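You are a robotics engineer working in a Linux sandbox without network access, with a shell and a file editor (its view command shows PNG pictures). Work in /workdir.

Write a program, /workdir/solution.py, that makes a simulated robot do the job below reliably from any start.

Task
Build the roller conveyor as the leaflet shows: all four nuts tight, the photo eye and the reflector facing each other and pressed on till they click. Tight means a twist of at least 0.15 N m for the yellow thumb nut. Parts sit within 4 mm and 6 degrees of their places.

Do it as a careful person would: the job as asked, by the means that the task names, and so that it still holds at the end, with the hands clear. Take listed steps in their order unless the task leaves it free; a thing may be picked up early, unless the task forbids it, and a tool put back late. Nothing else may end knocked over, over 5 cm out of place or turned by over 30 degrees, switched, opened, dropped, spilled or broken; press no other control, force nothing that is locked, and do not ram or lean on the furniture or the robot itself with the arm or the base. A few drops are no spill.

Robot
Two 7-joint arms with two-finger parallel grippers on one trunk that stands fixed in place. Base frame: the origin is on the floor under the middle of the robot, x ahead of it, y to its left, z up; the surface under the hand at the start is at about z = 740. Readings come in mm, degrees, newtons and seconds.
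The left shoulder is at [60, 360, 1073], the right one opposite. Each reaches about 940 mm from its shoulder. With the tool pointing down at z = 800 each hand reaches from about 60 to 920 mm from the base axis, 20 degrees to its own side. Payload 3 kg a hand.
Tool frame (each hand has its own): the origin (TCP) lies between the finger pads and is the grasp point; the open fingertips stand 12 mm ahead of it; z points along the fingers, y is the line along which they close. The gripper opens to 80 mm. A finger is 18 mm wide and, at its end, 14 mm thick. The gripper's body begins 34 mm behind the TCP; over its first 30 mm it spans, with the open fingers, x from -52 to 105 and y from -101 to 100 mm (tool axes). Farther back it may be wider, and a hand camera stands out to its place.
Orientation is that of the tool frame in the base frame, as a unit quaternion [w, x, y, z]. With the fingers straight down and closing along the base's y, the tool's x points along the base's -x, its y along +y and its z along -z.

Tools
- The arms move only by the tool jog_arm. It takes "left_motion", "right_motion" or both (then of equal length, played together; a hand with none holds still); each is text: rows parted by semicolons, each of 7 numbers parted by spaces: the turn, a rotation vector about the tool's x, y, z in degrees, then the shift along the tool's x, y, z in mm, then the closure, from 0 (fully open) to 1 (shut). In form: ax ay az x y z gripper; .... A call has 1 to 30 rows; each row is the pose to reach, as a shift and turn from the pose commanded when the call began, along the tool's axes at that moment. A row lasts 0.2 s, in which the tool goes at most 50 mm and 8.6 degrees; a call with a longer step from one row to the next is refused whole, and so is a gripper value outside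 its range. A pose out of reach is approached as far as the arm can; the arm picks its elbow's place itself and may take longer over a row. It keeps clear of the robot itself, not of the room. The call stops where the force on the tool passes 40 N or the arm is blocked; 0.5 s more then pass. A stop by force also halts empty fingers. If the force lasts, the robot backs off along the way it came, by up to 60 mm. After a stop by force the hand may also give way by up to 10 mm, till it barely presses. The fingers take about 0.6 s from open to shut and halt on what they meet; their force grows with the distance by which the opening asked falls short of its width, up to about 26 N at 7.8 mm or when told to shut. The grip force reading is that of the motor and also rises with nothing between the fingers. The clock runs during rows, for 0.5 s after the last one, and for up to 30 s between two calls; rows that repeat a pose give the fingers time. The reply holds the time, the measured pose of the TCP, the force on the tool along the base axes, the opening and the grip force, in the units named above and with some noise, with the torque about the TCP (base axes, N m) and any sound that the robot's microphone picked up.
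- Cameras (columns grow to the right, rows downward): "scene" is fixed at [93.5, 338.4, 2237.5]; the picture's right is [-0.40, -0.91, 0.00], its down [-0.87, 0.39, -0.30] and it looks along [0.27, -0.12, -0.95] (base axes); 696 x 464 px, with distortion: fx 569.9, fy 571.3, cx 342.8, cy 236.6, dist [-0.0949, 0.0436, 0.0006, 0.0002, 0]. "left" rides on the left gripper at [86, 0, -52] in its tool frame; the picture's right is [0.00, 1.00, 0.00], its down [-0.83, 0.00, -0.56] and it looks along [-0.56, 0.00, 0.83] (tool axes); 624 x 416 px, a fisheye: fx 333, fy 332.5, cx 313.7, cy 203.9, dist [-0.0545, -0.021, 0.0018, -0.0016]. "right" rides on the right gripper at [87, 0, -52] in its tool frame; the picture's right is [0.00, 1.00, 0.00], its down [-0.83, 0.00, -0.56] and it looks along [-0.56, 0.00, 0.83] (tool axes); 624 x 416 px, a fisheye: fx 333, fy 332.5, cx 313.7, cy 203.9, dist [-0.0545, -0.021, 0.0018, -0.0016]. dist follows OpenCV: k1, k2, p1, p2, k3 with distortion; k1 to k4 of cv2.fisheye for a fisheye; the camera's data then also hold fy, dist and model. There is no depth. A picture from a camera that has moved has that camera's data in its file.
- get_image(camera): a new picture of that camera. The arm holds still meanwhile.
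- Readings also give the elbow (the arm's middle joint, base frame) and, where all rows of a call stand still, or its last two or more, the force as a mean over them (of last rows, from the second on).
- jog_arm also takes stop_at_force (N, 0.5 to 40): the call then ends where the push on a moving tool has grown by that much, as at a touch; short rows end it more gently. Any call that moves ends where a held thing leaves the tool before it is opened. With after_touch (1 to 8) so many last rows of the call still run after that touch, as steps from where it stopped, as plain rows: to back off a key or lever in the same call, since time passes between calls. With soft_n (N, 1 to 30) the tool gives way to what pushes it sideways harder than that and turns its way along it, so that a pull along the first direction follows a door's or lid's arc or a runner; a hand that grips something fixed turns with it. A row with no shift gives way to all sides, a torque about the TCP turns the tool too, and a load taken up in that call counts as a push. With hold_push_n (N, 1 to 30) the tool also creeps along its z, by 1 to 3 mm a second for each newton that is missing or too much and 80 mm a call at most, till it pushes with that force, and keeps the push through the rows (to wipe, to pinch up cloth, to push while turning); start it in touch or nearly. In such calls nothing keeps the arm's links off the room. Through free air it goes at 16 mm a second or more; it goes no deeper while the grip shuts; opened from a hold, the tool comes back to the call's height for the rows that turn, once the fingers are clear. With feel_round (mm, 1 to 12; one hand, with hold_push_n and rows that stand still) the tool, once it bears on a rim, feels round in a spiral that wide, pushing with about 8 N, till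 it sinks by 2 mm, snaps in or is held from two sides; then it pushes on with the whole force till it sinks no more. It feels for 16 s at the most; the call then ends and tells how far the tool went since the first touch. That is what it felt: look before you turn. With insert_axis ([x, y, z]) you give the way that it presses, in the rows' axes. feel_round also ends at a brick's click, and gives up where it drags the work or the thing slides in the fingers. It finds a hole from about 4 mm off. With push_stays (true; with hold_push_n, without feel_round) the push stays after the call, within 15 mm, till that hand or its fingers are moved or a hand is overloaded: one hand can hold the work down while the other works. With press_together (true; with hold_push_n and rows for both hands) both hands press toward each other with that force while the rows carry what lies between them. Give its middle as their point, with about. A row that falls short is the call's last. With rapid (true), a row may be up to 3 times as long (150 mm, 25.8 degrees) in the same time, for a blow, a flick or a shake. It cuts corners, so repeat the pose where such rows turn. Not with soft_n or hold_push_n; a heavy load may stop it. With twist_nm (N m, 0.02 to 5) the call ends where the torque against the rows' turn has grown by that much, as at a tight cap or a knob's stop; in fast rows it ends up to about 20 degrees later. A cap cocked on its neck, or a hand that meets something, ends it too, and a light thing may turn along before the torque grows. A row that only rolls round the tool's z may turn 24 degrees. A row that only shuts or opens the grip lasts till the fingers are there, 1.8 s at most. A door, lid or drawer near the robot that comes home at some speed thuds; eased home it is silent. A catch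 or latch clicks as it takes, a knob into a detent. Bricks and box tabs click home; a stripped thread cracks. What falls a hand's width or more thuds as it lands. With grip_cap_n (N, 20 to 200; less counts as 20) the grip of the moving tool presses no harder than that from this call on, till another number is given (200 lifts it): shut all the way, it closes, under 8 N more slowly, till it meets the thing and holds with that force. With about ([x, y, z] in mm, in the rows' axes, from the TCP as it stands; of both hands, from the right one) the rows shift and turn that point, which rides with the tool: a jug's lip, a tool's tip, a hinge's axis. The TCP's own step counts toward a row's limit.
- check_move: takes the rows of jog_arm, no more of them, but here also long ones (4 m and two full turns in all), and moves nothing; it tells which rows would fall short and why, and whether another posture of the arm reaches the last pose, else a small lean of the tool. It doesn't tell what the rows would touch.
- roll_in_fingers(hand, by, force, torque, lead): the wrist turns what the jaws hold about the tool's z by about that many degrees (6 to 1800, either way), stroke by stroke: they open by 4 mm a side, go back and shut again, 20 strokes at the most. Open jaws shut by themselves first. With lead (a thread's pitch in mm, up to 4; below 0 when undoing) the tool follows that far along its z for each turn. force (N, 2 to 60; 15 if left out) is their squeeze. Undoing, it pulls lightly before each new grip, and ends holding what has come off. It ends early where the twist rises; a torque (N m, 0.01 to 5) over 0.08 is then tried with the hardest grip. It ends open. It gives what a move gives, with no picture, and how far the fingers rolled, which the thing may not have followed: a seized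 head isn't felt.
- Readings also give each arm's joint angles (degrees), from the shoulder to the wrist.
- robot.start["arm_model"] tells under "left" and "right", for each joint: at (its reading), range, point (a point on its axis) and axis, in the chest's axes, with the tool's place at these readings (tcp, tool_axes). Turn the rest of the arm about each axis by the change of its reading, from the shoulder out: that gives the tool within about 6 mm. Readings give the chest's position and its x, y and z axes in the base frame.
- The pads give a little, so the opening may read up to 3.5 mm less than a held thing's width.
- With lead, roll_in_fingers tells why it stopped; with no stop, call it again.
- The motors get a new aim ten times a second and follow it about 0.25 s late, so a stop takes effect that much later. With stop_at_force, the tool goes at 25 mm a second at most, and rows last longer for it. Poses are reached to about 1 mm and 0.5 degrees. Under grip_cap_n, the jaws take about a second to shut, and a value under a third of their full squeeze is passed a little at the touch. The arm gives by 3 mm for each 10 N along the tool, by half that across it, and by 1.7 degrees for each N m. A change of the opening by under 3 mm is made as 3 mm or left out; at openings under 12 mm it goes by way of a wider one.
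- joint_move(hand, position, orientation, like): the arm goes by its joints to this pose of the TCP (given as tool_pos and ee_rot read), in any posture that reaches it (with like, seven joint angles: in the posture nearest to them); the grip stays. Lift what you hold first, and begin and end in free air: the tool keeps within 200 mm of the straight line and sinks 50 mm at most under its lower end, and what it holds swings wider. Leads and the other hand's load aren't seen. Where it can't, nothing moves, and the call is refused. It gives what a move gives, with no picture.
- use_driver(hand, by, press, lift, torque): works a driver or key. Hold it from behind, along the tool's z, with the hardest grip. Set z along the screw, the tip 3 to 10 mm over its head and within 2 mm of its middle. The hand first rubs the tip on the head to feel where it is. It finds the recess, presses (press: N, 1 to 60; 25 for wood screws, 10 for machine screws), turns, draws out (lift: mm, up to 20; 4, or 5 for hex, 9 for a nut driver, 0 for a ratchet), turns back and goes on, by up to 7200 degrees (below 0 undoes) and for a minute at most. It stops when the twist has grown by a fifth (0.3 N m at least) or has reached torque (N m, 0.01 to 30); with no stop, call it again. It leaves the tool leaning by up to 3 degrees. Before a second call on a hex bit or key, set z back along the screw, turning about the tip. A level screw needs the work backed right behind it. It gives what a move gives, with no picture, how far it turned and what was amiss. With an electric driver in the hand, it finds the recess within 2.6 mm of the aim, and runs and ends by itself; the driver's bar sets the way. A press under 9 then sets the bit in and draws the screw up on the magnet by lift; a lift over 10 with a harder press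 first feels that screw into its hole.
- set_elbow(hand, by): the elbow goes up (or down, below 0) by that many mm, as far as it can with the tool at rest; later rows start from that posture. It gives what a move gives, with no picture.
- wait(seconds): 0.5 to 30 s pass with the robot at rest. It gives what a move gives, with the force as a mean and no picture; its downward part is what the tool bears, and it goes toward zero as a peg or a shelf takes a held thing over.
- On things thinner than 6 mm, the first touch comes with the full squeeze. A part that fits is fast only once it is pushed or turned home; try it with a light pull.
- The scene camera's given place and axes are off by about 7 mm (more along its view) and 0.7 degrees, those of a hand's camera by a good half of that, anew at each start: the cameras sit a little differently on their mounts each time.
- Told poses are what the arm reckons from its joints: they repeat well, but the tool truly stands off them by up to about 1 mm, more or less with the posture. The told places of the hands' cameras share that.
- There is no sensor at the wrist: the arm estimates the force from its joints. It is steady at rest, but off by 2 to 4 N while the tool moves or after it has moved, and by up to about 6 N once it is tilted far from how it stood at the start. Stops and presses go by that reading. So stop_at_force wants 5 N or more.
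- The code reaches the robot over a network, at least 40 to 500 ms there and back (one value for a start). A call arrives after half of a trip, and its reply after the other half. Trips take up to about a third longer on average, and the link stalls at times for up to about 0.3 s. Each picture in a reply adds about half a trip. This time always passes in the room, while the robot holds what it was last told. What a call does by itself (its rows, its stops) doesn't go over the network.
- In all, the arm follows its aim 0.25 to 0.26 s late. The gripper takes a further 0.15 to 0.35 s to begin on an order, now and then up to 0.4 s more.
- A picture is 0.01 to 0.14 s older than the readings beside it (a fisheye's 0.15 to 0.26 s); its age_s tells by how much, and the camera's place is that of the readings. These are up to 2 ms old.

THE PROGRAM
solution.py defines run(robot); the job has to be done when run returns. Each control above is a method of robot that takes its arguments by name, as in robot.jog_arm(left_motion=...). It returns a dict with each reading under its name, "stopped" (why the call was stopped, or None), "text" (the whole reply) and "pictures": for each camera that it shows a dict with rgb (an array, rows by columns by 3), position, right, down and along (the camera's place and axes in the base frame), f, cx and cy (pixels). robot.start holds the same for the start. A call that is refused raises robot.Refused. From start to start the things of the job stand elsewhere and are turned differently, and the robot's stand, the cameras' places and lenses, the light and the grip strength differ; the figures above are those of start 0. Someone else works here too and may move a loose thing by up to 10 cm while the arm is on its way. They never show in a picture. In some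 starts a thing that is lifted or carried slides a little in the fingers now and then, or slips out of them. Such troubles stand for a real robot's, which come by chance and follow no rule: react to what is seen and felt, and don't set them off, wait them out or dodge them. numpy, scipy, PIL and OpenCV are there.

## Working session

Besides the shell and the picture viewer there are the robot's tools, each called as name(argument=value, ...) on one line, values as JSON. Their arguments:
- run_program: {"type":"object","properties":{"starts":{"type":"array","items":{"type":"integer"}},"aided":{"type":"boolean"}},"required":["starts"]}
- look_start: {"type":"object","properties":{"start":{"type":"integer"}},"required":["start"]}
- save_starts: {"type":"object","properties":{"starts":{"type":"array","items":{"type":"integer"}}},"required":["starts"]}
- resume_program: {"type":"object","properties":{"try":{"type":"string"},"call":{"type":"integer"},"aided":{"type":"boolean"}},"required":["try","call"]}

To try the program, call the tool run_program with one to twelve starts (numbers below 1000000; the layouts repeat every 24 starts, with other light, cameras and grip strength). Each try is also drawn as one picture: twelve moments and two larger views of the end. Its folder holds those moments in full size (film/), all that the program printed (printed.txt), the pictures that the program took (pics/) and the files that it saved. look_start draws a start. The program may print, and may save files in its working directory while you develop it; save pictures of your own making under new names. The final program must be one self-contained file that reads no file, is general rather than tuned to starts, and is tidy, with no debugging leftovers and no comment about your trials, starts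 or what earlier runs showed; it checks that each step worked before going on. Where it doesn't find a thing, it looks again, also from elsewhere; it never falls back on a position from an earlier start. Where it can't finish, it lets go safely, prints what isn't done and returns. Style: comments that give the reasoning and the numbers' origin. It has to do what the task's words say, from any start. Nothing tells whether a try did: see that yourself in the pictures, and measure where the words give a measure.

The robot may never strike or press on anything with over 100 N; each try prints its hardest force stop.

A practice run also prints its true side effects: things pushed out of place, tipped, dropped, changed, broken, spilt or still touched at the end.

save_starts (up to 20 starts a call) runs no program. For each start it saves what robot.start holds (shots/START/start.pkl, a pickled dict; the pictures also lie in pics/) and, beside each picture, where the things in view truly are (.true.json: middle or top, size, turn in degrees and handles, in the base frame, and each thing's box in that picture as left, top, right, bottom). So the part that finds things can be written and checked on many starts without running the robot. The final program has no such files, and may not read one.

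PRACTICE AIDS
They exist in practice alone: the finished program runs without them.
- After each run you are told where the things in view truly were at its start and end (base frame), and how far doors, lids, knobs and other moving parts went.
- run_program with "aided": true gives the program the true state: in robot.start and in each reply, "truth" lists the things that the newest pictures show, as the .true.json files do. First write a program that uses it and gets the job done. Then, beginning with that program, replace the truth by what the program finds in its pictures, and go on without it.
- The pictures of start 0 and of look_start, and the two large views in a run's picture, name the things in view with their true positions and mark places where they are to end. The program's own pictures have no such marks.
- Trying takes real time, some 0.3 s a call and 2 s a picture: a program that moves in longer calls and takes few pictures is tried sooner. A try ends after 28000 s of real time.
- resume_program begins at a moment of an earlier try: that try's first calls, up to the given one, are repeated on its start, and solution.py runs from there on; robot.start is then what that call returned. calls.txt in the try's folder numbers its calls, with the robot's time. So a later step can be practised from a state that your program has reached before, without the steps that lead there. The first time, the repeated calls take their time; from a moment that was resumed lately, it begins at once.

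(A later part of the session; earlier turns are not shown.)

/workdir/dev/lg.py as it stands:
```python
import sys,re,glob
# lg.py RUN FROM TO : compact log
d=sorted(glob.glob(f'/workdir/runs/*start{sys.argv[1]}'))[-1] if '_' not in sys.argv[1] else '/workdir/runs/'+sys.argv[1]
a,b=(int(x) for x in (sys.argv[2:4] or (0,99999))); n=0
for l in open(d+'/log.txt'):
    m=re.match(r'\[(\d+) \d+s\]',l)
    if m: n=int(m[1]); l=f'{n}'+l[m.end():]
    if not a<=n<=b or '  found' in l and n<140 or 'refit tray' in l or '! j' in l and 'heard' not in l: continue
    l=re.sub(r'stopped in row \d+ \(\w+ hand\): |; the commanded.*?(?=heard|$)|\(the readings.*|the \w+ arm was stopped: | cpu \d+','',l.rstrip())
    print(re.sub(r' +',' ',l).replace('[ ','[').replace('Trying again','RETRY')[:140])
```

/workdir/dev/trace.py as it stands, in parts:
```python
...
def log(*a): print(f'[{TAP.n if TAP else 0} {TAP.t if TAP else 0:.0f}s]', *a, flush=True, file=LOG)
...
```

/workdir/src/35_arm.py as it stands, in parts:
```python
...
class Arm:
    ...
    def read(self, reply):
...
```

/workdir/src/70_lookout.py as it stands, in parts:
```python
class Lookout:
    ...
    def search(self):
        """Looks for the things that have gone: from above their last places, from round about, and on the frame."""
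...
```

run_program(starts=[0,1,2,3,4,5,6,7,8,9], aided=true)

```text
start 0: the program ran to its end; ended at 1973 s after 837 calls; force stops 0; side effects: none; picture: runs/039_start0/film.png
truly, at the start (base frame, mm): grey roller middle [755.0, 474.0, 751.0], turned 166.0 degrees; grey roller middle [534.0, -408.0, 751.0], turned 159.0 degrees; grey roller middle [626.0, 326.0, 759.0], turned -90.0 degrees; grey roller middle [541.0, 483.0, 751.0], turned -25.0 degrees; grey roller middle [597.0, -150.0, 759.0], turned -88.0 degrees; blue roller middle [595.0, 391.0, 759.0], turned -90.0 degrees; grey roller middle [480.0, -199.0, 751.0], turned -143.0 degrees; blue roller middle [761.0, -308.0, 751.0], turned 16.0 degrees; white guide rail middle [319.0, 144.0, 748.0], turned -91.0 degrees; white guide rail middle [437.0, 62.0, 748.0], turned -92.0 degrees; red end stop middle [397.0, -172.0, 764.0], turned -176.0 degrees; yellow thumb nut middle [471.0, 257.0, 748.0], turned 10.0 degrees; yellow thumb nut middle [394.0, 300.0, 748.0], turned -38.0 degrees; yellow thumb nut middle [431.0, 448.0, 748.0], turned 47.0 degrees; yellow thumb nut middle [373.0, 177.0, 748.0], turned -38.0 degrees; black photo eye middle [329.0, -81.0, 752.0], turned 20.0 degrees
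truly, at the end (base frame, mm): grey roller middle [566.0, 52.0, 802.0], turned -90.0 degrees; grey roller middle [566.0, 167.0, 802.0], turned -90.0 degrees; grey roller middle [565.0, 128.0, 802.0], turned -90.0 degrees; grey roller middle [566.0, 90.0, 802.0], turned 90.0 degrees; grey roller middle [566.0, 205.0, 802.0], turned 90.0 degrees; blue roller middle [566.0, -62.0, 802.0], turned 90.0 degrees; grey roller middle [566.0, -22.0, 802.0], turned 90.0 degrees; blue roller middle [566.0, 16.0, 802.0], turned -90.0 degrees; white guide rail middle [618.0, 72.0, 818.0], turned -90.0 degrees; white guide rail middle [513.0, 73.0, 818.0], turned -90.0 degrees; red end stop middle [566.0, -96.0, 811.0], turned -90.0 degrees; yellow thumb nut middle [617.0, 186.0, 834.0], turned -19.0 degrees; yellow thumb nut middle [513.0, 186.0, 834.0], turned -142.0 degrees; yellow thumb nut middle [617.0, -42.0, 834.0], turned -44.0 degrees; yellow thumb nut middle [513.0, -42.0, 834.0], turned -50.0 degrees; black photo eye middle [329.0, -81.0, 752.0], turned 20.0 degrees
mounted 16 setbacks 5 ['no reflector can be reached', 'no photo eye is to be seen'] | [837 1973s] end cpu 119

start 1: the program ran to its end; ended at 2565 s after 1088 calls; force stops 0; side effects: none; picture: runs/039_start1/film.png
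truly, at the start (base frame, mm): grey roller middle [806.0, 359.0, 751.0], turned 135.0 degrees; grey roller middle [473.0, -405.0, 751.0], turned 69.0 degrees; grey roller middle [488.0, 472.0, 751.0], turned -53.0 degrees; grey roller middle [727.0, 109.0, 751.0], turned 177.0 degrees; grey roller middle [398.0, -279.0, 751.0], turned 28.0 degrees; blue roller middle [405.0, 262.0, 751.0], turned -95.0 degrees; grey roller middle [712.0, -461.0, 751.0], turned 121.0 degrees; blue roller middle [607.0, -187.0, 751.0], turned -88.0 degrees; white guide rail middle [417.0, -19.0, 748.0], turned -100.0 degrees; white guide rail middle [489.0, 11.0, 748.0], turned -94.0 degrees; red end stop middle [735.0, -96.0, 764.0], turned -5.0 degrees; yellow thumb nut middle [515.0, 210.0, 748.0], turned -13.0 degrees; yellow thumb nut middle [381.0, 188.0, 748.0], turned -90.0 degrees; yellow thumb nut middle [459.0, 196.0, 748.0], turned 176.0 degrees; yellow thumb nut middle [557.0, 378.0, 748.0], turned 50.0 degrees; black photo eye middle [497.0, -228.0, 752.0], turned -117.0 degrees
truly, at the end (base frame, mm): grey roller middle [616.0, 42.0, 802.0], turned 90.0 degrees; grey roller middle [688.0, 56.0, 764.0], turned 3.0 degrees; grey roller middle [616.0, -72.0, 802.0], turned -90.0 degrees; grey roller middle [616.0, 117.0, 802.0], turned 90.0 degrees; grey roller middle [616.0, 79.0, 802.0], turned -90.0 degrees; blue roller middle [615.0, -34.0, 802.0], turned -90.0 degrees; grey roller middle [615.0, 3.0, 802.0], turned 90.0 degrees; blue roller middle [616.0, -111.0, 802.0], turned -90.0 degrees; white guide rail middle [667.0, 23.0, 818.0], turned -90.0 degrees; white guide rail middle [563.0, 22.0, 818.0], turned 90.0 degrees; red end stop middle [615.0, -145.0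, 811.0], turned -90.0 degrees; yellow thumb nut middle [667.0, -92.0, 834.0], turned -56.0 degrees; yellow thumb nut middle [563.0, 136.0, 834.0], turned -180.0 degrees; yellow thumb nut middle [667.0, 136.0, 834.0], turned 124.0 degrees; yellow thumb nut middle [563.0, -92.0, 834.0], turned -66.0 degrees; black photo eye middle [532.0, -35.0, 837.0], turned -90.0 degrees
mounted 17 setbacks 4 ['no grey roller can be reached', 'no reflector can be reached'] | [1088 2564s] end cpu 201

start 2: the program ran to its end; ended at 2008 s after 917 calls; force stops 0; side effects: none; picture: runs/039_start2/film.png
truly, at the start (base frame, mm): grey roller middle [873.0, 378.0, 751.0], turned -110.0 degrees; grey roller middle [782.0, -296.0, 751.0], turned -53.0 degrees; grey roller middle [508.0, 363.0, 751.0], turned -141.0 degrees; grey roller middle [513.0, 257.0, 751.0], turned -112.0 degrees; grey roller middle [689.0, -186.0, 751.0], turned -90.0 degrees; blue roller middle [429.0, 333.0, 751.0], turned -1.0 degrees; grey roller middle [874.0, -338.0, 751.0], turned 161.0 degrees; blue roller middle [516.0, -270.0, 751.0], turned -31.0 degrees; white guide rail middle [485.0, -6.0, 748.0], turned -87.0 degrees; white guide rail middle [550.0, -26.0, 748.0], turned -95.0 degrees; red end stop middle [488.0, -378.0, 764.0], turned -87.0 degrees; yellow thumb nut middle [440.0, 177.0, 748.0], turned -175.0 degrees; yellow thumb nut middle [592.0, 337.0, 748.0], turned -124.0 degrees; yellow thumb nut middle [791.0, 269.0, 748.0], turned 154.0 degrees; yellow thumb nut middle [602.0, 243.0, 748.0], turned -170.0 degrees; black photo eye middle [610.0, -400.0, 752.0], turned -77.0 degrees
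truly, at the end (base frame, mm): grey roller middle [666.0, 117.0, 802.0], turned -90.0 degrees; grey roller middle [666.0, -73.0, 802.0], turned -91.0 degrees; grey roller middle [666.0, 2.0, 802.0], turned -90.0 degrees; grey roller middle [666.0, 40.0, 802.0], turned -90.0 degrees; grey roller middle [665.0, 154.0, 802.0], turned 90.0 degrees; blue roller middle [666.0, -112.0, 802.0], turned 90.0 degrees; grey roller middle [666.0, 78.0, 802.0], turned 90.0 degrees; blue roller middle [666.0, -34.0, 802.0], turned -90.0 degrees; white guide rail middle [718.0, 22.0, 818.0], turned -90.0 degrees; white guide rail middle [614.0, 22.0, 818.0], turned -90.0 degrees; red end stop middle [665.0, -146.0, 811.0], turned -90.0 degrees; yellow thumb nut middle [717.0, -92.0, 834.0], turned 139.0 degrees; yellow thumb nut middle [613.0, 136.0, 834.0], turned -159.0 degrees; yellow thumb nut middle [652.0, -91.0, 809.0], turned 166.0 degrees; yellow thumb nut middle [717.0, 136.0, 834.0], turned 147.0 degrees; black photo eye middle [582.0, -35.0, 837.0], turned -90.0 degrees
mounted 17 setbacks 3 ['no thumb nut can be reached'] | [917 2008s] end cpu 217

start 3: the program ran to its end; ended at 1920 s after 977 calls; force stops 0; side effects: none; picture: runs/039_start3/film.png
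truly, at the start (base frame, mm): grey roller middle [529.0, 278.0, 759.0], turned -85.0 degrees; grey roller middle [642.0, -395.0, 751.0], turned -49.0 degrees; grey roller middle [586.0, 199.0, 751.0], turned 84.0 degrees; grey roller middle [688.0, 304.0, 751.0], turned 0.0 degrees; grey roller middle [457.0, -237.0, 751.0], turned -175.0 degrees; blue roller middle [542.0, 346.0, 759.0], turned -84.0 degrees; grey roller middle [477.0, -446.0, 751.0], turned -175.0 degrees; blue roller middle [332.0, -440.0, 751.0], turned 86.0 degrees; white guide rail middle [307.0, 31.0, 748.0], turned 99.0 degrees; white guide rail middle [397.0, -6.0, 748.0], turned -90.0 degrees; red end stop middle [390.0, -264.0, 764.0], turned -71.0 degrees; yellow thumb nut middle [501.0, 455.0, 748.0], turned 101.0 degrees; yellow thumb nut middle [380.0, 338.0, 748.0], turned -109.0 degrees; yellow thumb nut middle [325.0, 328.0, 748.0], turned 157.0 degrees; yellow thumb nut middle [424.0, 269.0, 748.0], turned -69.0 degrees; black photo eye middle [589.0, -191.0, 752.0], turned 2.0 degrees
truly, at the end (base frame, mm): grey roller middle [515.0, 78.0, 802.0], turned -90.0 degrees; grey roller middle [516.0, 2.0, 802.0], turned -90.0 degrees; grey roller middle [514.0, 156.0, 802.0], turned -90.0 degrees; grey roller middle [516.0, -74.0, 802.0], turned 90.0 degrees; grey roller middle [515.0, 116.0, 802.0], turned -90.0 degrees; blue roller middle [516.0, -36.0, 802.0], turned -90.0 degrees; grey roller middle [516.0, 41.0, 802.0], turned 90.0 degrees; blue roller middle [514.0, -112.0, 802.0], turned 90.0 degrees; white guide rail middle [568.0, 21.0, 818.0], turned 90.0 degrees; white guide rail middle [463.0, 22.0, 818.0], turned -90.0 degrees; red end stop middle [516.0,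 -146.0, 811.0], turned -90.0 degrees; yellow thumb nut middle [522.0, 136.0, 813.0], turned -27.0 degrees; yellow thumb nut middle [463.0, 136.0, 834.0], turned -175.0 degrees; yellow thumb nut middle [463.0, -92.0, 834.0], turned 105.0 degrees; yellow thumb nut middle [567.0, -92.0, 834.0], turned 155.0 degrees; black photo eye middle [432.0, -35.0, 837.0], turned -89.0 degrees
mounted 17 setbacks 3 ['no thumb nut can be reached'] | [977 1920s] end cpu 231

start 4: the program ran to its end; ended at 2192 s after 1052 calls; force stops 0; side effects: none; picture: runs/039_start4/film.png
truly, at the start (base frame, mm): grey roller middle [647.0, 460.0, 751.0], turned -72.0 degrees; grey roller middle [423.0, -354.0, 751.0], turned 54.0 degrees; grey roller middle [570.0, 295.0, 759.0], turned -89.0 degrees; grey roller middle [570.0, 251.0, 759.0], turned -89.0 degrees; grey roller middle [407.0, -222.0, 751.0], turned 66.0 degrees; blue roller middle [269.0, 244.0, 751.0], turned 178.0 degrees; grey roller middle [756.0, -287.0, 751.0], turned -2.0 degrees; blue roller middle [650.0, -425.0, 751.0], turned 27.0 degrees; white guide rail middle [335.0, 58.0, 748.0], turned -90.0 degrees; white guide rail middle [375.0, 6.0, 748.0], turned -92.0 degrees; red end stop middle [298.0, -333.0, 764.0], turned -19.0 degrees; yellow thumb nut middle [419.0, 444.0, 748.0], turned -86.0 degrees; yellow thumb nut middle [292.0, 113.0, 748.0], turned -35.0 degrees; yellow thumb nut middle [385.0, 238.0, 748.0], turned -62.0 degrees; yellow thumb nut middle [470.0, 203.0, 748.0], turned 13.0 degrees; black photo eye middle [358.0, -471.0, 752.0], turned 23.0 degrees
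truly, at the end (base frame, mm): grey roller middle [516.0, -73.0, 802.0], turned -90.0 degrees; grey roller middle [515.0, 40.0, 802.0], turned 90.0 degrees; grey roller middle [516.0, 78.0, 802.0], turned -90.0 degrees; grey roller middle [515.0, 155.0, 802.0], turned 90.0 degrees; grey roller middle [515.0, 116.0, 802.0], turned 90.0 degrees; blue roller middle [516.0, -36.0, 802.0], turned 90.0 degrees; grey roller middle [515.0, 2.0, 802.0], turned -90.0 degrees; blue roller middle [516.0, -112.0, 802.0], turned -90.0 degrees; white guide rail middle [444.0, 26.0, 760.0], turned -89.0 degrees; white guide rail middle [463.0, 21.0, 818.0], turned -90.0 degrees; red end stop middle [516.0, -146.0, 811.0], turned -90.0 degrees; yellow thumb nut middle [567.0, -92.0, 834.0], turned -158.0 degrees; yellow thumb nut middle [463.0, 136.0, 834.0], turned -130.0 degrees; yellow thumb nut middle [463.0, -92.0, 834.0], turned 125.0 degrees; yellow thumb nut middle [567.0, 136.0, 834.0], turned -153.0 degrees; black photo eye middle [432.0, -35.0, 837.0], turned -91.0 degrees
mounted 17 setbacks 7 ['no guide rail can be reached'] | [1052 2192s] end cpu 190

start 5: the program ran to its end; ended at 2147 s after 989 calls; force stops 0; side effects: none; picture: runs/039_start5/film.png
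truly, at the start (base frame, mm): grey roller middle [537.0, 197.0, 751.0], turned -90.0 degrees; grey roller middle [501.0, -271.0, 759.0], turned -85.0 degrees; grey roller middle [634.0, 286.0, 751.0], turned -10.0 degrees; grey roller middle [345.0, 368.0, 751.0], turned -108.0 degrees; grey roller middle [448.0, -195.0, 751.0], turned 104.0 degrees; blue roller middle [543.0, 427.0, 751.0], turned -90.0 degrees; grey roller middle [709.0, -416.0, 751.0], turned -116.0 degrees; blue roller middle [505.0, -315.0, 759.0], turned -85.0 degrees; white guide rail middle [343.0, -190.0, 748.0], turned -86.0 degrees; white guide rail middle [282.0, 8.0, 748.0], turned 95.0 degrees; red end stop middle [375.0, -406.0, 764.0], turned -91.0 degrees; yellow thumb nut middle [390.0, 82.0, 748.0], turned 120.0 degrees; yellow thumb nut middle [447.0, 262.0, 748.0], turned -110.0 degrees; yellow thumb nut middle [395.0, 196.0, 748.0], turned -48.0 degrees; yellow thumb nut middle [324.0, 232.0, 748.0], turned -136.0 degrees; black photo eye middle [396.0, -126.0, 752.0], turned 80.0 degrees
truly, at the end (base frame, mm): grey roller middle [516.0, 117.0, 802.0], turned -90.0 degrees; grey roller middle [516.0, 40.0, 802.0], turned -90.0 degrees; grey roller middle [516.0, 2.0, 802.0], turned 90.0 degrees; grey roller middle [516.0, 78.0, 802.0], turned -90.0 degrees; grey roller middle [514.0, 155.0, 802.0], turned 90.0 degrees; blue roller middle [515.0, -111.0, 802.0], turned -90.0 degrees; grey roller middle [516.0, -74.0, 802.0], turned -90.0 degrees; blue roller middle [516.0, -34.0, 802.0], turned -90.0 degrees; white guide rail middle [445.0, 25.0, 761.0], turned -89.0 degrees; white guide rail middle [568.0, 22.0, 818.0], turned 90.0 degrees; red end stop middle [516.0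, -146.0, 811.0], turned -90.0 degrees; yellow thumb nut middle [567.0, 136.0, 834.0], turned -169.0 degrees; yellow thumb nut middle [463.0, -92.0, 834.0], turned 90.0 degrees; yellow thumb nut middle [567.0, -92.0, 834.0], turned -166.0 degrees; yellow thumb nut middle [463.0, 136.0, 834.0], turned 156.0 degrees; black photo eye middle [432.0, -35.0, 837.0], turned -90.0 degrees
mounted 17 setbacks 3 ['no guide rail can be reached'] | [989 2147s] end cpu 167

start 6: the program ran to its end; ended at 2937 s after 1500 calls; force stops 0; side effects: roll mirror is still touched; picture: runs/039_start6/film.png
truly, at the start (base frame, mm): grey roller middle [385.0, 394.0, 751.0], turned 144.0 degrees; grey roller middle [418.0, -266.0, 751.0], turned 29.0 degrees; grey roller middle [697.0, 280.0, 759.0], turned -56.0 degrees; grey roller middle [497.0, 324.0, 751.0], turned -165.0 degrees; grey roller middle [595.0, -195.0, 759.0], turned -90.0 degrees; blue roller middle [662.0, 507.0, 751.0], turned -136.0 degrees; grey roller middle [590.0, -436.0, 751.0], turned -141.0 degrees; blue roller middle [608.0, -143.0, 751.0], turned -94.0 degrees; white guide rail middle [385.0, 74.0, 748.0], turned -91.0 degrees; white guide rail middle [433.0, 66.0, 748.0], turned -96.0 degrees; red end stop middle [382.0, -152.0, 764.0], turned 121.0 degrees; yellow thumb nut middle [564.0, 267.0, 748.0], turned -165.0 degrees; yellow thumb nut middle [338.0, 148.0, 748.0], turned -129.0 degrees; yellow thumb nut middle [403.0, 260.0, 748.0], turned -176.0 degrees; yellow thumb nut middle [528.0, 501.0, 748.0], turned -16.0 degrees; black photo eye middle [506.0, -424.0, 752.0], turned -23.0 degrees
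truly, at the end (base frame, mm): grey roller middle [566.0, 166.0, 802.0], turned -90.0 degrees; grey roller middle [565.0, -24.0, 802.0], turned -90.0 degrees; grey roller middle [565.0, 128.0, 802.0], turned 90.0 degrees; grey roller middle [565.0, 52.0, 802.0], turned -90.0 degrees; grey roller middle [566.0, 205.0, 802.0], turned 90.0 degrees; blue roller middle [565.0, 14.0, 802.0], turned -90.0 degrees; grey roller middle [565.0, 91.0, 802.0], turned 90.0 degrees; blue roller middle [565.0, -62.0, 802.0], turned -90.0 degrees; white guide rail middle [635.0, 96.0, 761.0], turned -91.0 degrees; white guide rail middle [513.0, 73.0, 818.0], turned -90.0 degrees; red end stop middle [547.0, -92.0, 811.0], turned -122.0 degrees; yellow thumb nut middle [513.0, 186.0, 834.0], turned 156.0 degrees; yellow thumb nut middle [617.0, 186.0, 834.0], turned -139.0 degrees; yellow thumb nut middle [513.0, -42.0, 834.0], turned 126.0 degrees; yellow thumb nut middle [617.0, -42.0, 834.0], turned -95.0 degrees; black photo eye middle [506.0, -424.0, 752.0], turned -23.0 degrees
mounted 15 setbacks 3 ['the guide rail could not be mounted', 'no end stop is to be seen'] |                      ^^^^^^^^^^^^^^^^^^^^^^^^^^^^^^^^^^^^^^^ | RuntimeError: call budget spent | [1501 2937s] end cpu 487

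start 7: the program ran to its end; ended at 2682 s after 1445 calls; force stops 0; side effects: roll roller2 on the floor; picture: runs/039_start7/film.png
truly, at the start (base frame, mm): grey roller middle [596.0, 457.0, 751.0], turned -46.0 degrees; grey roller middle [621.0, -450.0, 751.0], turned 99.0 degrees; grey roller middle [357.0, 439.0, 751.0], turned -32.0 degrees; grey roller middle [348.0, 271.0, 751.0], turned 41.0 degrees; grey roller middle [574.0, -213.0, 759.0], turned -101.0 degrees; blue roller middle [493.0, 235.0, 753.0], turned 16.0 degrees; grey roller middle [468.0, -456.0, 751.0], turned -132.0 degrees; blue roller middle [557.0, -298.0, 759.0], turned -101.0 degrees; white guide rail middle [290.0, -37.0, 748.0], turned -92.0 degrees; white guide rail middle [373.0, 28.0, 748.0], turned -86.0 degrees; red end stop middle [393.0, -218.0, 764.0], turned -96.0 degrees; yellow thumb nut middle [307.0, 179.0, 748.0], turned -148.0 degrees; yellow thumb nut middle [626.0, 135.0, 748.0], turned -134.0 degrees; yellow thumb nut middle [457.0, 329.0, 748.0], turned -15.0 degrees; yellow thumb nut middle [264.0, 240.0, 748.0], turned 135.0 degrees; black photo eye middle [335.0, -296.0, 752.0], turned 130.0 degrees
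truly, at the end (base frame, mm): grey roller middle [516.0, -73.0, 802.0], turned -90.0 degrees; grey roller middle [516.0, 2.0, 802.0], turned 90.0 degrees; grey roller middle [235.0, 787.0, 11.0], turned 127.0 degrees; grey roller middle [516.0, 78.0, 802.0], turned -90.0 degrees; grey roller middle [516.0, 117.0, 802.0], turned 90.0 degrees; blue roller middle [515.0, -112.0, 802.0], turned -90.0 degrees; grey roller middle [516.0, 41.0, 802.0], turned -90.0 degrees; blue roller middle [516.0, -34.0, 802.0], turned -90.0 degrees; white guide rail middle [567.0, 22.0, 818.0], turned -90.0 degrees; white guide rail middle [463.0, 22.0, 818.0], turned -90.0 degrees; red end stop middle [516.0, -146.0, 811.0], turned -90.0 degrees; yellow thumb nut middle [463.0, -92.0, 834.0], turned -129.0 degrees; yellow thumb nut middle [566.0, 196.0, 751.0], turned 74.0 degrees; yellow thumb nut middle [567.0, -92.0, 834.0], turned -62.0 degrees; yellow thumb nut middle [463.0, 136.0, 834.0], turned 77.0 degrees; black photo eye middle [432.0, -35.0, 837.0], turned -90.0 degrees
mounted 17 setbacks 7 ['no grey roller is to be seen', 'a nut does not get tight'] | [1445 2682s] end cpu 252

start 8: the program ran to its end; ended at 2296 s after 1103 calls; force stops 0; side effects: none; picture: runs/039_start8/film.png
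truly, at the start (base frame, mm): grey roller middle [408.0, 494.0, 751.0], turned -114.0 degrees; grey roller middle [555.0, -215.0, 759.0], turned -73.0 degrees; grey roller middle [543.0, 248.0, 751.0], turned -89.0 degrees; grey roller middle [468.0, 381.0, 751.0], turned 144.0 degrees; grey roller middle [575.0, -133.0, 757.0], turned 93.0 degrees; blue roller middle [699.0, 467.0, 751.0], turned -119.0 degrees; grey roller middle [669.0, -243.0, 751.0], turned 7.0 degrees; blue roller middle [568.0, -257.0, 759.0], turned -73.0 degrees; white guide rail middle [338.0, -6.0, 748.0], turned 89.0 degrees; white guide rail middle [443.0, 92.0, 748.0], turned -91.0 degrees; red end stop middle [427.0, -250.0, 764.0], turned -170.0 degrees; yellow thumb nut middle [391.0, 297.0, 748.0], turned -65.0 degrees; yellow thumb nut middle [325.0, 359.0, 748.0], turned -12.0 degrees; yellow thumb nut middle [371.0, 193.0, 748.0], turned -45.0 degrees; yellow thumb nut middle [580.0, 574.0, 748.0], turned 132.0 degrees; black photo eye middle [512.0, -440.0, 752.0], turned 35.0 degrees
truly, at the end (base frame, mm): grey roller middle [565.0, 206.0, 802.0], turned -90.0 degrees; grey roller middle [565.0, 129.0, 802.0], turned 90.0 degrees; grey roller middle [565.0, 90.0, 802.0], turned -90.0 degrees; grey roller middle [565.0, -24.0, 802.0], turned -90.0 degrees; grey roller middle [566.0, 166.0, 802.0], turned -90.0 degrees; blue roller middle [565.0, 14.0, 802.0], turned -90.0 degrees; grey roller middle [566.0, 54.0, 802.0], turned -90.0 degrees; blue roller middle [566.0, -62.0, 802.0], turned -90.0 degrees; white guide rail middle [618.0, 73.0, 818.0], turned 90.0 degrees; white guide rail middle [514.0, 72.0, 818.0], turned -90.0 degrees; red end stop middle [566.0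, -96.0, 811.0], turned 90.0 degrees; yellow thumb nut middle [513.0, 186.0, 834.0], turned -117.0 degrees; yellow thumb nut middle [513.0, -42.0, 834.0], turned -132.0 degrees; yellow thumb nut middle [617.0, 186.0, 834.0], turned -96.0 degrees; yellow thumb nut middle [617.0, -42.0, 834.0], turned 10.0 degrees; black photo eye middle [482.0, 15.0, 837.0], turned -90.0 degrees
mounted 17 setbacks 5 ['no reflector can be reached'] | [1103 2296s] end cpu 186

start 9: the program ran to its end; ended at 2037 s after 933 calls; force stops 0; side effects: none; picture: runs/039_start9/film.png
truly, at the start (base frame, mm): grey roller middle [509.0, 272.0, 751.0], turned 90.0 degrees; grey roller middle [632.0, -155.0, 751.0], turned -90.0 degrees; grey roller middle [667.0, 257.0, 751.0], turned -73.0 degrees; grey roller middle [533.0, 447.0, 751.0], turned 7.0 degrees; grey roller middle [449.0, -396.0, 751.0], turned 39.0 degrees; blue roller middle [645.0, 391.0, 759.0], turned -90.0 degrees; grey roller middle [835.0, -314.0, 751.0], turned -18.0 degrees; blue roller middle [638.0, -426.0, 751.0], turned -78.0 degrees; white guide rail middle [415.0, 37.0, 748.0], turned -80.0 degrees; white guide rail middle [482.0, 61.0, 748.0], turned -89.0 degrees; red end stop middle [401.0, -216.0, 764.0], turned -174.0 degrees; yellow thumb nut middle [819.0, 461.0, 748.0], turned 125.0 degrees; yellow thumb nut middle [823.0, 391.0, 748.0], turned 68.0 degrees; yellow thumb nut middle [509.0, 321.0, 748.0], turned 39.0 degrees; yellow thumb nut middle [633.0, 515.0, 748.0], turned -34.0 degrees; black photo eye middle [474.0, -185.0, 752.0], turned -18.0 degrees
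truly, at the end (base frame, mm): grey roller middle [616.0, 90.0, 802.0], turned 90.0 degrees; grey roller middle [616.0, 206.0, 802.0], turned 90.0 degrees; grey roller middle [615.0, 166.0, 802.0], turned -90.0 degrees; grey roller middle [616.0, 52.0, 802.0], turned 90.0 degrees; grey roller middle [616.0, 128.0, 802.0], turned -90.0 degrees; blue roller middle [616.0, 16.0, 802.0], turned -90.0 degrees; grey roller middle [616.0, -22.0, 802.0], turned -90.0 degrees; blue roller middle [616.0, -62.0, 802.0], turned -90.0 degrees; white guide rail middle [668.0, 72.0, 818.0], turned -90.0 degrees; white guide rail middle [564.0, 72.0, 818.0], turned -90.0 degrees; red end stop middle [616.0, -96.0, 811.0], turned 90.0 degrees; yellow thumb nut middle [667.0, -42.0, 834.0], turned 6.0 degrees; yellow thumb nut middle [563.0, -42.0, 834.0], turned -63.0 degrees; yellow thumb nut middle [563.0, 186.0, 834.0], turned -22.0 degrees; yellow thumb nut middle [667.0, 186.0, 834.0], turned -157.0 degrees; black photo eye middle [532.0, 15.0, 837.0], turned -89.0 degrees
mounted 17 setbacks 3 ['no reflector can be reached'] | [933 2037s] end cpu 116
```

```bash
cd /workdir; for r in 0 1 2 3 4 5 6 7 8 9; do echo == $r; python dev/lg.py 039_start$r | grep "DROP\|RETRY\|found\|GIVEN\|LEFT" | grep -v "on purpose" | cut -c1-120 | head -24; done
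```

```text
== 0
RETRY: the held thing left the tool
166 found blue roller (590,391,759) -0 up [-0. -0. 1.] 0.77
RETRY: the grey roller does not lie as it did
215 found grey roller (481,-325,751) 132 up [0. -0. 1.] 0.83
496 DROP thumb nut (431,182,860) plate [-134.8 126.2 108.9]
508 found thumb nut (391,306,748) -0 up [0. 0. 1.] 0.97
508 found thumb nut (426,302,748) -0 up [0. 0. 1.] 0.97
727 DROP reflector (556,-95,900) plate [-9.3 -149.8 149.1]
739 found reflector (722,100,752) 9 up [-0. 1. 0.] 0.92
RETRY: there is no room to push the reflector
806 found reflector (728,123,752) -5 up [-0. 1. -0.] 0.89
834 GIVEN UP no reflector can be reached
834 GIVEN UP no photo eye is to be seen
== 1
278 DROP grey roller (571,-85,880) plate [-43.3 -90.5 128.5]
RETRY: the grey roller does not lie as it did
442 found grey roller (725,57,751) 87 up [0. -0. 1.] 0.84
587 found grey roller (687,57,763) 93 up [0. 0. 1.] 0.74 checked
626 GIVEN UP no grey roller can be reached
626 LEFT grey roller [72.8 50.8 12.7] [0. 0. 1.]
RETRY: stopped (left hand): the held thing left the tool
708 found guide rail (431,21,746) -87 up [0. 1. 0.] 0.86 checked
991 DROP reflector (625,-147,900) plate [10.6 -152.8 148.9]
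1059 found reflector (646,-120,783) -24 up [-0.6 0.4 0.7] 0.70 checked
1059 GIVEN UP no reflector can be reached
1059 LEFT reflector [32.1 -125.6 31.8] [-0.6 0.4 0.7]
== 2
605 DROP thumb nut (625,-79,880) plate [-40.1 -83.2 128.8]
713 found thumb nut (674,-83,759) 104 up [-1. 0. -0.2] 0.77 checked
713 GIVEN UP no thumb nut can be reached
713 LEFT thumb nut [9.3 -87.2 7.5] [-1. 0. -0.2]
755 DROP reflector (661,-201,860) plate [-3.3 -205.3 108.4]
779 found reflector (704,-225,761) -162 up [-0.2 1. -0. ] 0.91 checked
872 DROP photo eye (580,-46,880) plate [-84.9 -50.9 129.2]
885 found photo eye (543,-88,752) -96 up [-0. 1. 0.] 0.89
== 3
337 DROP grey roller (619,194,860) plate [104.9 188.5 108.4]
352 found grey roller (591,220,751) 26 up [-0. -0. 1.] 0.86
468 DROP thumb nut (557,154,880) plate [42. 148.4 129. ]
517 found thumb nut (525,136,812) -1 up [-0. 0. 1.] 0.88 checked
604 found thumb nut (522,136,812) -7 up [-0.1 -0. 1. ] 0.89 checked
628 GIVEN UP no thumb nut can be reached
628 LEFT thumb nut [7.5 130.8 60.7] [-0.1 -0. 1. ]
911 DROP photo eye (375,43,860) plate [-139.1 38.2 108.4]
923 found photo eye (267,271,752) -42 up [-0. -1. 0.] 0.76
== 4
RETRY: stopped (right hand): the held thing left the tool
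RETRY: the blue roller does not lie as it did
182 found blue roller (721,-456,751) 151 up [0. 0. 1.] 0.81
330 DROP grey roller (391,-182,860) plate [-123.6 -186.8 109. ]
342 found grey roller (419,-195,751) 159 up [0. -0. 1.] 0.81
438 DROP guide rail (459,-8,880) plate [-56. -13. 128.6]
496 found guide rail (444,25,760) 91 up [0. 1. 0.] 0.93 checked
RETRY: the held thing left the tool
548 found thumb nut (424,376,748) -0 up [0. 0. -1.] 0.88
RETRY: the held thing left the tool
619 found thumb nut (425,-280,748) -0 up [0. 0. 1.] 0.97
619 GIVEN UP no guide rail can be reached
619 LEFT guide rail [-71.6 20.3 8.7] [0. 1. 0.]
995 DROP photo eye (428,-155,880) plate [-86.5 -159.7 128.5]
1021 found photo eye (248,-162,751) 71 up [0. 1. 0.] 0.88 checked
== 5
157 found blue roller (543,468,751) -0 up [0. 0. 1.] 0.78
369 DROP grey roller (438,-136,880) plate [-77.5 -141.3 128.3]
392 found grey roller (391,-190,757) 105 up [0.2 0. 1. ] 0.90 checked
402 found photo eye (369,-121,751) 36 up [-0. -1. 0.] 0.80 checked
490 DROP guide rail (461,-21,880) plate [-54.5 -26.2 128.7]
541 found guide rail (445,26,761) 91 up [0. 0. 1.] 0.96 checked
674 GIVEN UP no guide rail can be reached
674 LEFT guide rail [-71.7 22.8 9.6] [0. 0. 1.]
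795 DROP thumb nut (558,186,880) plate [43.1 181.2 129.1]
808 found thumb nut (454,246,748) -0 up [0. 0. 1.] 0.96
== 6
395 DROP guide rail (619,120,900) plate [53.8 64.2 148.2]
443 found guide rail (635,96,761) 89 up [0. 0. 1.] 0.88 checked
1017 GIVEN UP the guide rail could not be mounted
1017 LEFT guide rail [70.5 40.7 9.4] [0. 0. 1.]
RETRY: stopped (left hand): the held thing left the tool
1061 found guide rail (434,53,748) 84 up [0. 0. 1.] 0.88
1302 DROP end stop (544,-91,900) plate [-20.4 -146.6 148.5]
1457 GIVEN UP no end stop is to be seen
== 7
RETRY: stopped (right hand): the held thing left the tool
366 found grey roller (397,562,751) 150 up [0. -0. 1.] 0.75
410 DROP grey roller (525,10,860) plate [9.8 4.6 108.8]
459 found grey roller (508,62,823) -134 up [-0. -0. 1.] 0.84 checked
885 GIVEN UP no grey roller is to be seen
1012 GIVEN UP a nut does not get tight
1026 DROP thumb nut (379,111,860) plate [-136.6 105.6 108.5]
1038 found thumb nut (392,-30,748) 0 up [0. 0. 1.] 0.96
1340 DROP photo eye (346,63,860) plate [-169.6 57.6 108.8]
1352 found photo eye (277,52,756) 106 up [-1. -0. 0.2] 0.79
RETRY: the fingers closed to 27.6 mm and not on the photo eye
1374 found photo eye (278,53,756) 105 up [-1. -0. 0.2] 0.81
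RETRY: the fingers closed to 27.6 mm and not on the photo eye
1396 found photo eye (280,54,756) 104 up [-1. -0. 0.2] 0.82
RETRY: the photo eye does not lie as it did
1416 found photo eye (280,54,752) -166 up [-0. 1. 0.] 0.91
== 8
245 DROP grey roller (555,-67,880) plate [-9.6 -121.9 128.3]
266 found grey roller (502,-153,755) 177 up [-0.1 -0. 1. ] 0.86 checked
329 found grey roller (572,-134,751) -1 up [-0. -0. 1.] 0.73
466 found grey roller (408,494,751) 156 up [0. 0. 1.] 0.77 checked
829 DROP reflector (564,30,880) plate [-1.1 -24.7 129.2]
877 found reflector (559,39,822) 160 up [-0.4 0.6 0.7] 0.84 checked
RETRY: the left fingers met something on their way down
936 found reflector (560,39,821) 162 up [-0.4 0.7 0.6] 0.88 checked
RETRY: the left fingers met something on their way down
992 found reflector (560,39,821) 161 up [-0.4 0.7 0.6] 0.88 checked
992 GIVEN UP no reflector can be reached
992 LEFT reflector [-4.9 -16. 70.1] [-0.4 0.7 0.6]
1008 DROP photo eye (488,-286,860) plate [-76.5 -341. 108.8]
1020 found photo eye (496,-232,752) 98 up [1. 0. 0.] 0.78
== 9
478 DROP guide rail (524,104,880) plate [-90.8 48.9 128.6]
490 found guide rail (485,64,748) 93 up [0. 0. 1.] 0.81
712 DROP end stop (558,-112,880) plate [-57. -167.1 128.4]
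726 found end stop (569,-219,747) -78 up [0. 1. 0.] 0.85
726 found reflector (532,-266,752) -5 up [-0. 1. 0.] 0.93
824 DROP reflector (636,-96,900) plate [21.2 -151.2 148.6]
873 found reflector (628,-43,797) -90 up [0. 0. -1.] 0.80 checked
873 GIVEN UP no reflector can be reached
873 LEFT reflector [12.8 -97.9 45.8] [0. 0. -1.]
```

```bash
cd /workdir; python dev/lg.py 039_start7 340 480 | grep -v "missing\|refit"; echo; python dev/lg.py 039_start7 885 1040;  echo; python dev/lg.py 039_start0 0 170 | head -20; echo;  python dev/lg.py 039_start6 443 700 | grep -v "missing\|refit" | head -30
```

```text
366 found grey roller (397,562,751) 150 up [0. -0. 1.] 0.75
366 PICK left grey roller (397,562,751) -> (516,79,802) lean 0 cost 0.7
384 load [0.2 0.3 0.5] [-0. 0.3 0.1]
386 insert True [0.2 -0.3 -0.5] F [0.8 -0.9 1.9] stop
391 seat grey roller [0.1 -0.3 0.1] [-0. 0.6 0.1] 0.83
391 PICK right grey roller (574,-213,759) -> (516,117,802) lean 0 cost 2.5
410 DROP grey roller (525,10,860) plate [9.8 4.6 108.8]
RETRY: dropped on purpose
459 found grey roller (508,62,823) -134 up [-0. -0. 1.] 0.84 checked
468 rejected grey roller (582,-125,764) 0.00

885 missing {'grey roller': 1}
885 missing {'grey roller': 1}
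885 missing {'grey roller': 1}
885 missing {'grey roller': 1}
885 GIVEN UP no grey roller is to be seen
885 PICK left guide rail (291,-37,748) -> (568,22,818) lean 0 cost 0.4
901 load [-0.7 0.2 0.6] [0. -0.4 0.2]
903 insert True [-0. -0.2 -0.5] F [-1.2 -0.2 5.6]
908 seat guide rail [0.6 0.3 -0.7] [0.3 0.2 -0.1] 0.99
908 PUSH right guide rail (373,29,748) [-26.9 -1.8 0. ] lean 14 cost 1.6
924 refit guide rail (349,25,747) [1.4 1. 0.3] 2.1
924 PICK left guide rail (351,26,748) -> (464,22,818) lean 0 cost 1.0
943 load [-0.7 0.3 0.5] [0. -0.5 -0. ]
950 insert True [-0. -0.2 -1.2] F [-0.4 -1.5 0.9]
955 seat guide rail [0. 0.3 -0.4] [0.4 -0. -0.1] 0.99
955 PICK left thumb nut (626,136,748) -> (336,5,748) lean 8 cost 2.6
965 put down at (336,5,748)
972 load [0.9 0.3 1.4] [0. -0.1 0. ]
979 PICK right thumb nut (336,5,748) -> (568,136,834) lean 0 cost 0.0
997 load [0.6 0.8 0.3] [0. 0.1 0. ]
1008 insert True [0.4 0.6 7.9] F [1.4 -2.2 3.7]
1009 ! roll_in_fingers the grip shut on nothing
1009 tight False (570,135,846)
1012 GIVEN UP a nut does not get tight
1012 PICK right thumb nut (308,180,748) -> (568,-92,834) lean 0 cost 0.0
1026 DROP thumb nut (379,111,860) plate [-136.6 105.6 108.5]
1027 ! jog_arm heard: thud
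RETRY: dropped on purpose
1038 found thumb nut (392,-30,748) 0 up [0. 0. 1.] 0.96
1038 missing {}
1038 PICK left thumb nut (457,329,748) -> (568,-92,834) lean 0 cost 0.2

21 calib left [-1. 1.2 1.8 0.5 -0. 0.1] [0. 0. 0.1] [565.5 55.2 751.3]
47 calib right [-1.8 5.5 1.9 0.1 -0.1 0.2] [-0.8 0.3 -1.9] [565.5 55.2 751.3]
56 bench [71. 4. -11.3] [347. 598. 0.]
116 missing {'photo eye': 1}
116 PICK right blue roller (761,-308,751) -> (565,15,802) lean 0 cost 0.1
134 load [-0.4 0.2 0.1] [-0. -0.1 0.1]
137 insert True [0.2 0.1 -0.2] F [0.8 0.8 2.4]
142 seat blue roller [0.5 0.4 -0.8] [0. 0.1 -0.4] 0.90
142 PICK left blue roller (595,392,759) -> (565,-61,802) lean 0 cost 0.8
RETRY: the held thing left the tool
166 found blue roller (590,391,759) -0 up [-0. -0. 1.] 0.77
166 missing {'photo eye': 1}
166 PICK left blue roller (590,391,759) -> (565,-61,802) lean 0 cost 1.8

443 found guide rail (635,96,761) 89 up [0. 0. 1.] 0.88 checked
443 PICK left thumb nut (563,268,748) -> (520,370,748) lean 8 cost 1.1
453 put down at (520,370,748)
460 load [0.1 0.6 0.6] [0. 0.1 -0. ]
467 PICK left thumb nut (520,371,748) -> (520,370,748) lean 0 cost 0.0
478 put down at (520,370,748)
485 load [0.1 0.7 0.4] [0. 0.1 0. ]
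492 PICK left thumb nut (521,370,748) -> (520,370,748) lean 0 cost 0.0
503 put down at (520,370,748)
510 load [0.1 0.7 0.3] [0. 0. 0.]
517 PICK left thumb nut (520,371,748) -> (520,370,748) lean 0 cost 0.0
528 put down at (520,370,748)
535 load [0. 0.7 0.1] [0. 0.1 0. ]
542 PICK left thumb nut (521,370,748) -> (520,370,748) lean 0 cost 0.0
553 put down at (520,370,748)
560 load [0.1 0.7 0.4] [0. 0. 0.]
567 PICK left thumb nut (520,370,748) -> (520,370,748) lean 0 cost 0.0
578 put down at (520,370,748)
585 load [0.1 0.7 0.3] [0. 0. 0.]
592 PICK left thumb nut (520,370,748) -> (520,370,748) lean 0 cost 0.0
603 put down at (520,370,748)
610 load [-0. 0.6 0.2] [0. 0.1 0. ]
617 PICK left thumb nut (520,371,748) -> (520,370,748) lean 0 cost 0.0
628 put down at (520,370,748)
635 load [0.1 0.7 0.2] [0. 0. 0.]
642 PICK left thumb nut (520,370,748) -> (520,370,748) lean 0 cost 0.0
653 put down at (520,370,748)
660 load [-0.1 0.7 -0. ] [0. 0.1 -0. ]
667 PICK left thumb nut (521,370,748) -> (520,370,748) lean 0 cost 0.0
678 put down at (520,370,748)
```

```bash
cd /workdir; cat dev/calls.py; python dev/calls.py 039_start7 995 1012 right | cut -c1-260; grep -h "insert" runs/03[689]_start*/log.txt | awk '{print}' | grep -v stop | head -0; python - <<'E'
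import glob,re
import numpy as np
rows=[]
for f in sorted(glob.glob('/workdir/runs/03[4-9]_start*/log.txt')):
    kind=None; L=open(f).read().split('\n')
    for i,l in enumerate(L):
        if 'PICK' in l: kind='nut' if 'thumb nut' in l else None
        if kind and ' insert ' in l:
            m=re.search(r'insert (\w+) \[(.*?)\] F \[(.*?)\]',l); rows.append((f.split('/')[-2],l.split()[0],m[1],np.fromstring(m[2],sep=' '),np.fromstring(m[3],sep=' ')))
print(len(rows))
z=np.array([r[3][2] for r in rows if r[2]=='True']); print(np.histogram(z,np.arange(-2,12,0.5)))
for r in rows:
    if r[2]!='True' or r[3][2]>7.2 or r[3][2]<4: print(r)
E
```

```text
exec(open('dev/lib.py').read())
R=Run(sys.argv[1]); side=sys.argv[4] if len(sys.argv)>4 else 'right'
for n in range(int(sys.argv[2]),int(sys.argv[3])+1):
    name,a,o=R.replies[n]
    print(n,name,{k:(v[-52:] if isinstance(v,str) else np.round(v,1) if isinstance(v,list) else v) for k,v in a.items() if k not in ('orientation',)})
    if isinstance(o,dict) and side+'_tool_pos' in o: print('     ',o[side+'_tool_pos'],o[side+'_ft_force'],o[side+'_width'],o[side+'_joint angles'],o['stopped'], [l for l in o['text'].split('\n') if not re.match('(left|right|t:|chest)',l)])
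995 joint_move {'hand': 'right', 'position': array([567.4, 137. , 900.3]), 'like': array([ 44.4,  39.2,   0. ,  87. ,   0. ,  53.8, -45.6])}
      [567.3, 137.6, 899.7] [1.5, -0.2, -2.6] 24.4 [43.6, 39.1, 1.1, 87.1, -0.7, 53.7, -45.2] None []
996 wait {'seconds': 0.5}
      [567.2, 137.5, 900.0] [1.4, -0.1, -2.2] 24.4 [43.6, 39.0, 1.1, 87.1, -0.7, 53.7, -45.2] None []
997 get_image {'camera': 'right'}
998 jog_arm {'right_motion': '.000; -0.058 -0.145 0.081 -0.457 -0.483 44.896 1.000', 'stop_at_force': 12}
      [567.6, 137.8, 855.2] [-0.4, 0.6, -0.7] 24.4 [43.4, 43.1, 1.3, 87.1, -1.1, 49.6, -45.1] None []
999 jog_arm {'right_motion': '-0.035 0.010 0.086 0.175 -0.170 -1.121 1.000'}
      [567.4, 138.0, 856.3] [0.2, -1.1, -1.0] 24.4 [43.4, 43.0, 1.3, 87.2, -1.1, 49.7, -45.1] None []
1000 jog_arm {'right_motion': '-0.069 0.055 0.052 0.230 -0.226 1.587 1.000'}
      [568.5, 137.8, 854.6] [1.2, -1.1, -2.3] 24.4 [43.3, 43.3, 1.3, 87.0, -1.1, 49.6, -45.1] None []
1001 jog_arm {'right_motion': '0.007 -0.016 0.031 0.016 0.531 -1.666 1.000'}
      [566.7, 136.9, 856.1] [1.7, 0.7, -1.8] 24.4 [43.4, 42.9, 1.3, 87.5, -1.1, 49.5, -45.1] None []
1002 jog_arm {'right_motion': '-0.045 -0.058 0.019 -0.531 -0.766 1.498 1.000'}
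      [568.6, 137.7, 855.0] [2.0, -1.1, -1.0] 24.4 [43.2, 43.4, 1.4, 86.6, -0.8, 50.2, -44.9] None []
1003 jog_arm {'right_motion': '0.216 0.014 -0.232 0.161 0.686 -1.358 1.000'}
      [567.0, 137.7, 856.3] [2.0, -0.3, -0.3] 24.4 [43.3, 43.1, 1.4, 87.0, -0.9, 50.1, -44.9] None []
1004 jog_arm {'right_motion': '0.130 0.008 -0.139 0.101 -0.551 1.564 1.000'}
      [567.8, 137.7, 854.7] [-0.2, -3.2, 0.2] 24.4 [43.4, 43.1, 1.3, 87.2, -1.2, 49.4, -45.1] None []
1005 jog_arm {'right_motion': '93 1.000; 0.000 0.000 0.000 0.033 0.036 14.163 1.000', 'stop_at_force': 5}
      [568.2, 138.0, 850.2] [1.0, 1.1, -2.9] 24.4 [43.3, 43.6, 1.4, 87.1, -1.3, 49.0, -45.1] stopped in row 7 (right hand): the force on the tool changed by as much as was asked; the commanded pose now lies on the row's line, as far along as the tool got ["sto
1006 jog_arm {'right_motion': '0 1.000; -0.000 0.000 90.000 0.000 0.000 0.000 1.000', 'hold_push_n': 4}
      [569.6, 137.4, 850.1] [1.1, -0.3, 5.3] 24.4 [55.7, 44.8, -14.0, 86.7, 12.4, 49.8, 37.6] None []
1007 jog_arm {'right_motion': '0 1.000; 0.000 0.000 0.000 -0.013 0.012 -5.000 1.000', 'stop_at_force': 10}
      [568.1, 137.9, 851.4] [1.5, -0.7, -2.0] 24.4 [55.8, 44.5, -13.9, 86.9, 12.3, 49.9, 37.7] None []
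1008 jog_arm {'right_motion': '00 1.000; 0.000 0.000 0.000 0.013 -0.012 5.000 1.000'}
      [568.3, 138.1, 850.3] [1.4, -2.2, 3.7] 24.4 [55.7, 44.7, -13.9, 86.8, 12.4, 49.8, 37.7] None []
1009 roll_in_fingers {'hand': 'right', 'by': 1800, 'force': 15, 'torque': 0.25, 'lead': 1.0}
      [570.1, 135.4, 847.5] [1.4, 1.1, -1.2] 0.0 [34.7, 44.6, 11.7, 86.9, -10.6, 49.4, -70.3] the grip shut on nothing ['fingers rolled: 60.0', 'strokes: 1', 'stopped: the grip shut on nothing']
1010 jog_arm {'right_motion': '000 0.844; 0.000 0.000 0.000 0.000 0.000 0.000 0.844'}
      [570.1, 135.4, 847.5] [1.4, 1.2, -1.3] 12.0 [34.7, 44.6, 11.7, 86.9, -10.6, 49.4, -70.3] None []
1011 jog_arm {'right_motion': ' 0.844; 0.000 0.000 0.000 -0.056 0.000 -15.000 0.844'}
      [569.8, 135.6, 862.1] [0.2, 0.3, -1.7] 12.0 [34.5, 43.2, 12.0, 87.1, -10.4, 50.7, -70.4] None []
1012 jog_arm {'right_motion': '0.844; 0.000 0.000 0.000 -0.168 -0.111 -45.000 0.844'}
      [570.4, 135.1, 907.3] [1.1, -1.3, -1.7] 12.0 [33.9, 39.3, 12.8, 86.7, -9.7, 54.9, -70.8] None []
193
(array([ 0,  0,  0,  0,  0,  0,  0,  0,  0,  0,  0,  0,  0,  2, 54, 86, 34,
        7,  1,  1,  0,  1,  0,  0,  0,  0,  0]), array([-2. , -1.5, -1. , -0.5,  0. ,  0.5,  1. ,  1.5,  2. ,  2.5,  3. ,
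        3.5,  4. ,  4.5,  5. ,  5.5,  6. ,  6.5,  7. ,  7.5,  8. ,  8.5,
        9. ,  9.5, 10. , 10.5, 11. , 11.5]))
('034_start101', '[983', 'False', array([-0.1,  0.4, 11.9]), array([1.3, 0.4, 0. ]))
('035_start112', '[484', 'False', array([ 0. , -0.1,  8.9]), array([-1.2,  1. , -0.5]))
('035_start116', '[428', 'True', array([ 0.2, -0.8,  8.6]), array([ 2.3, -3.9,  3.6]))
('035_start117', '[559', 'False', array([ 0.4, -0.7, 11. ]), array([ 0.5, -1.1,  0.4]))
('035_start117', '[575', 'False', array([ 0.5, -0.7, 11. ]), array([ 0.6, -1.2,  0.9]))
('038_start10', '[900', 'False', array([ 0.1, -0.2, 11.3]), array([0.5, 1.5, 0.6]))
('038_start10', '[912', 'False', array([-0.1,  0.6, 12.3]), array([1.2, 0.1, 1.5]))
('038_start15', '[1187', 'False', array([-0.1, -0. , 10.4]), array([-0.5, -0.9,  0.4]))
('039_start7', '[1008', 'True', array([0.4, 0.6, 7.9]), array([ 1.4, -2.2,  3.7]))
```

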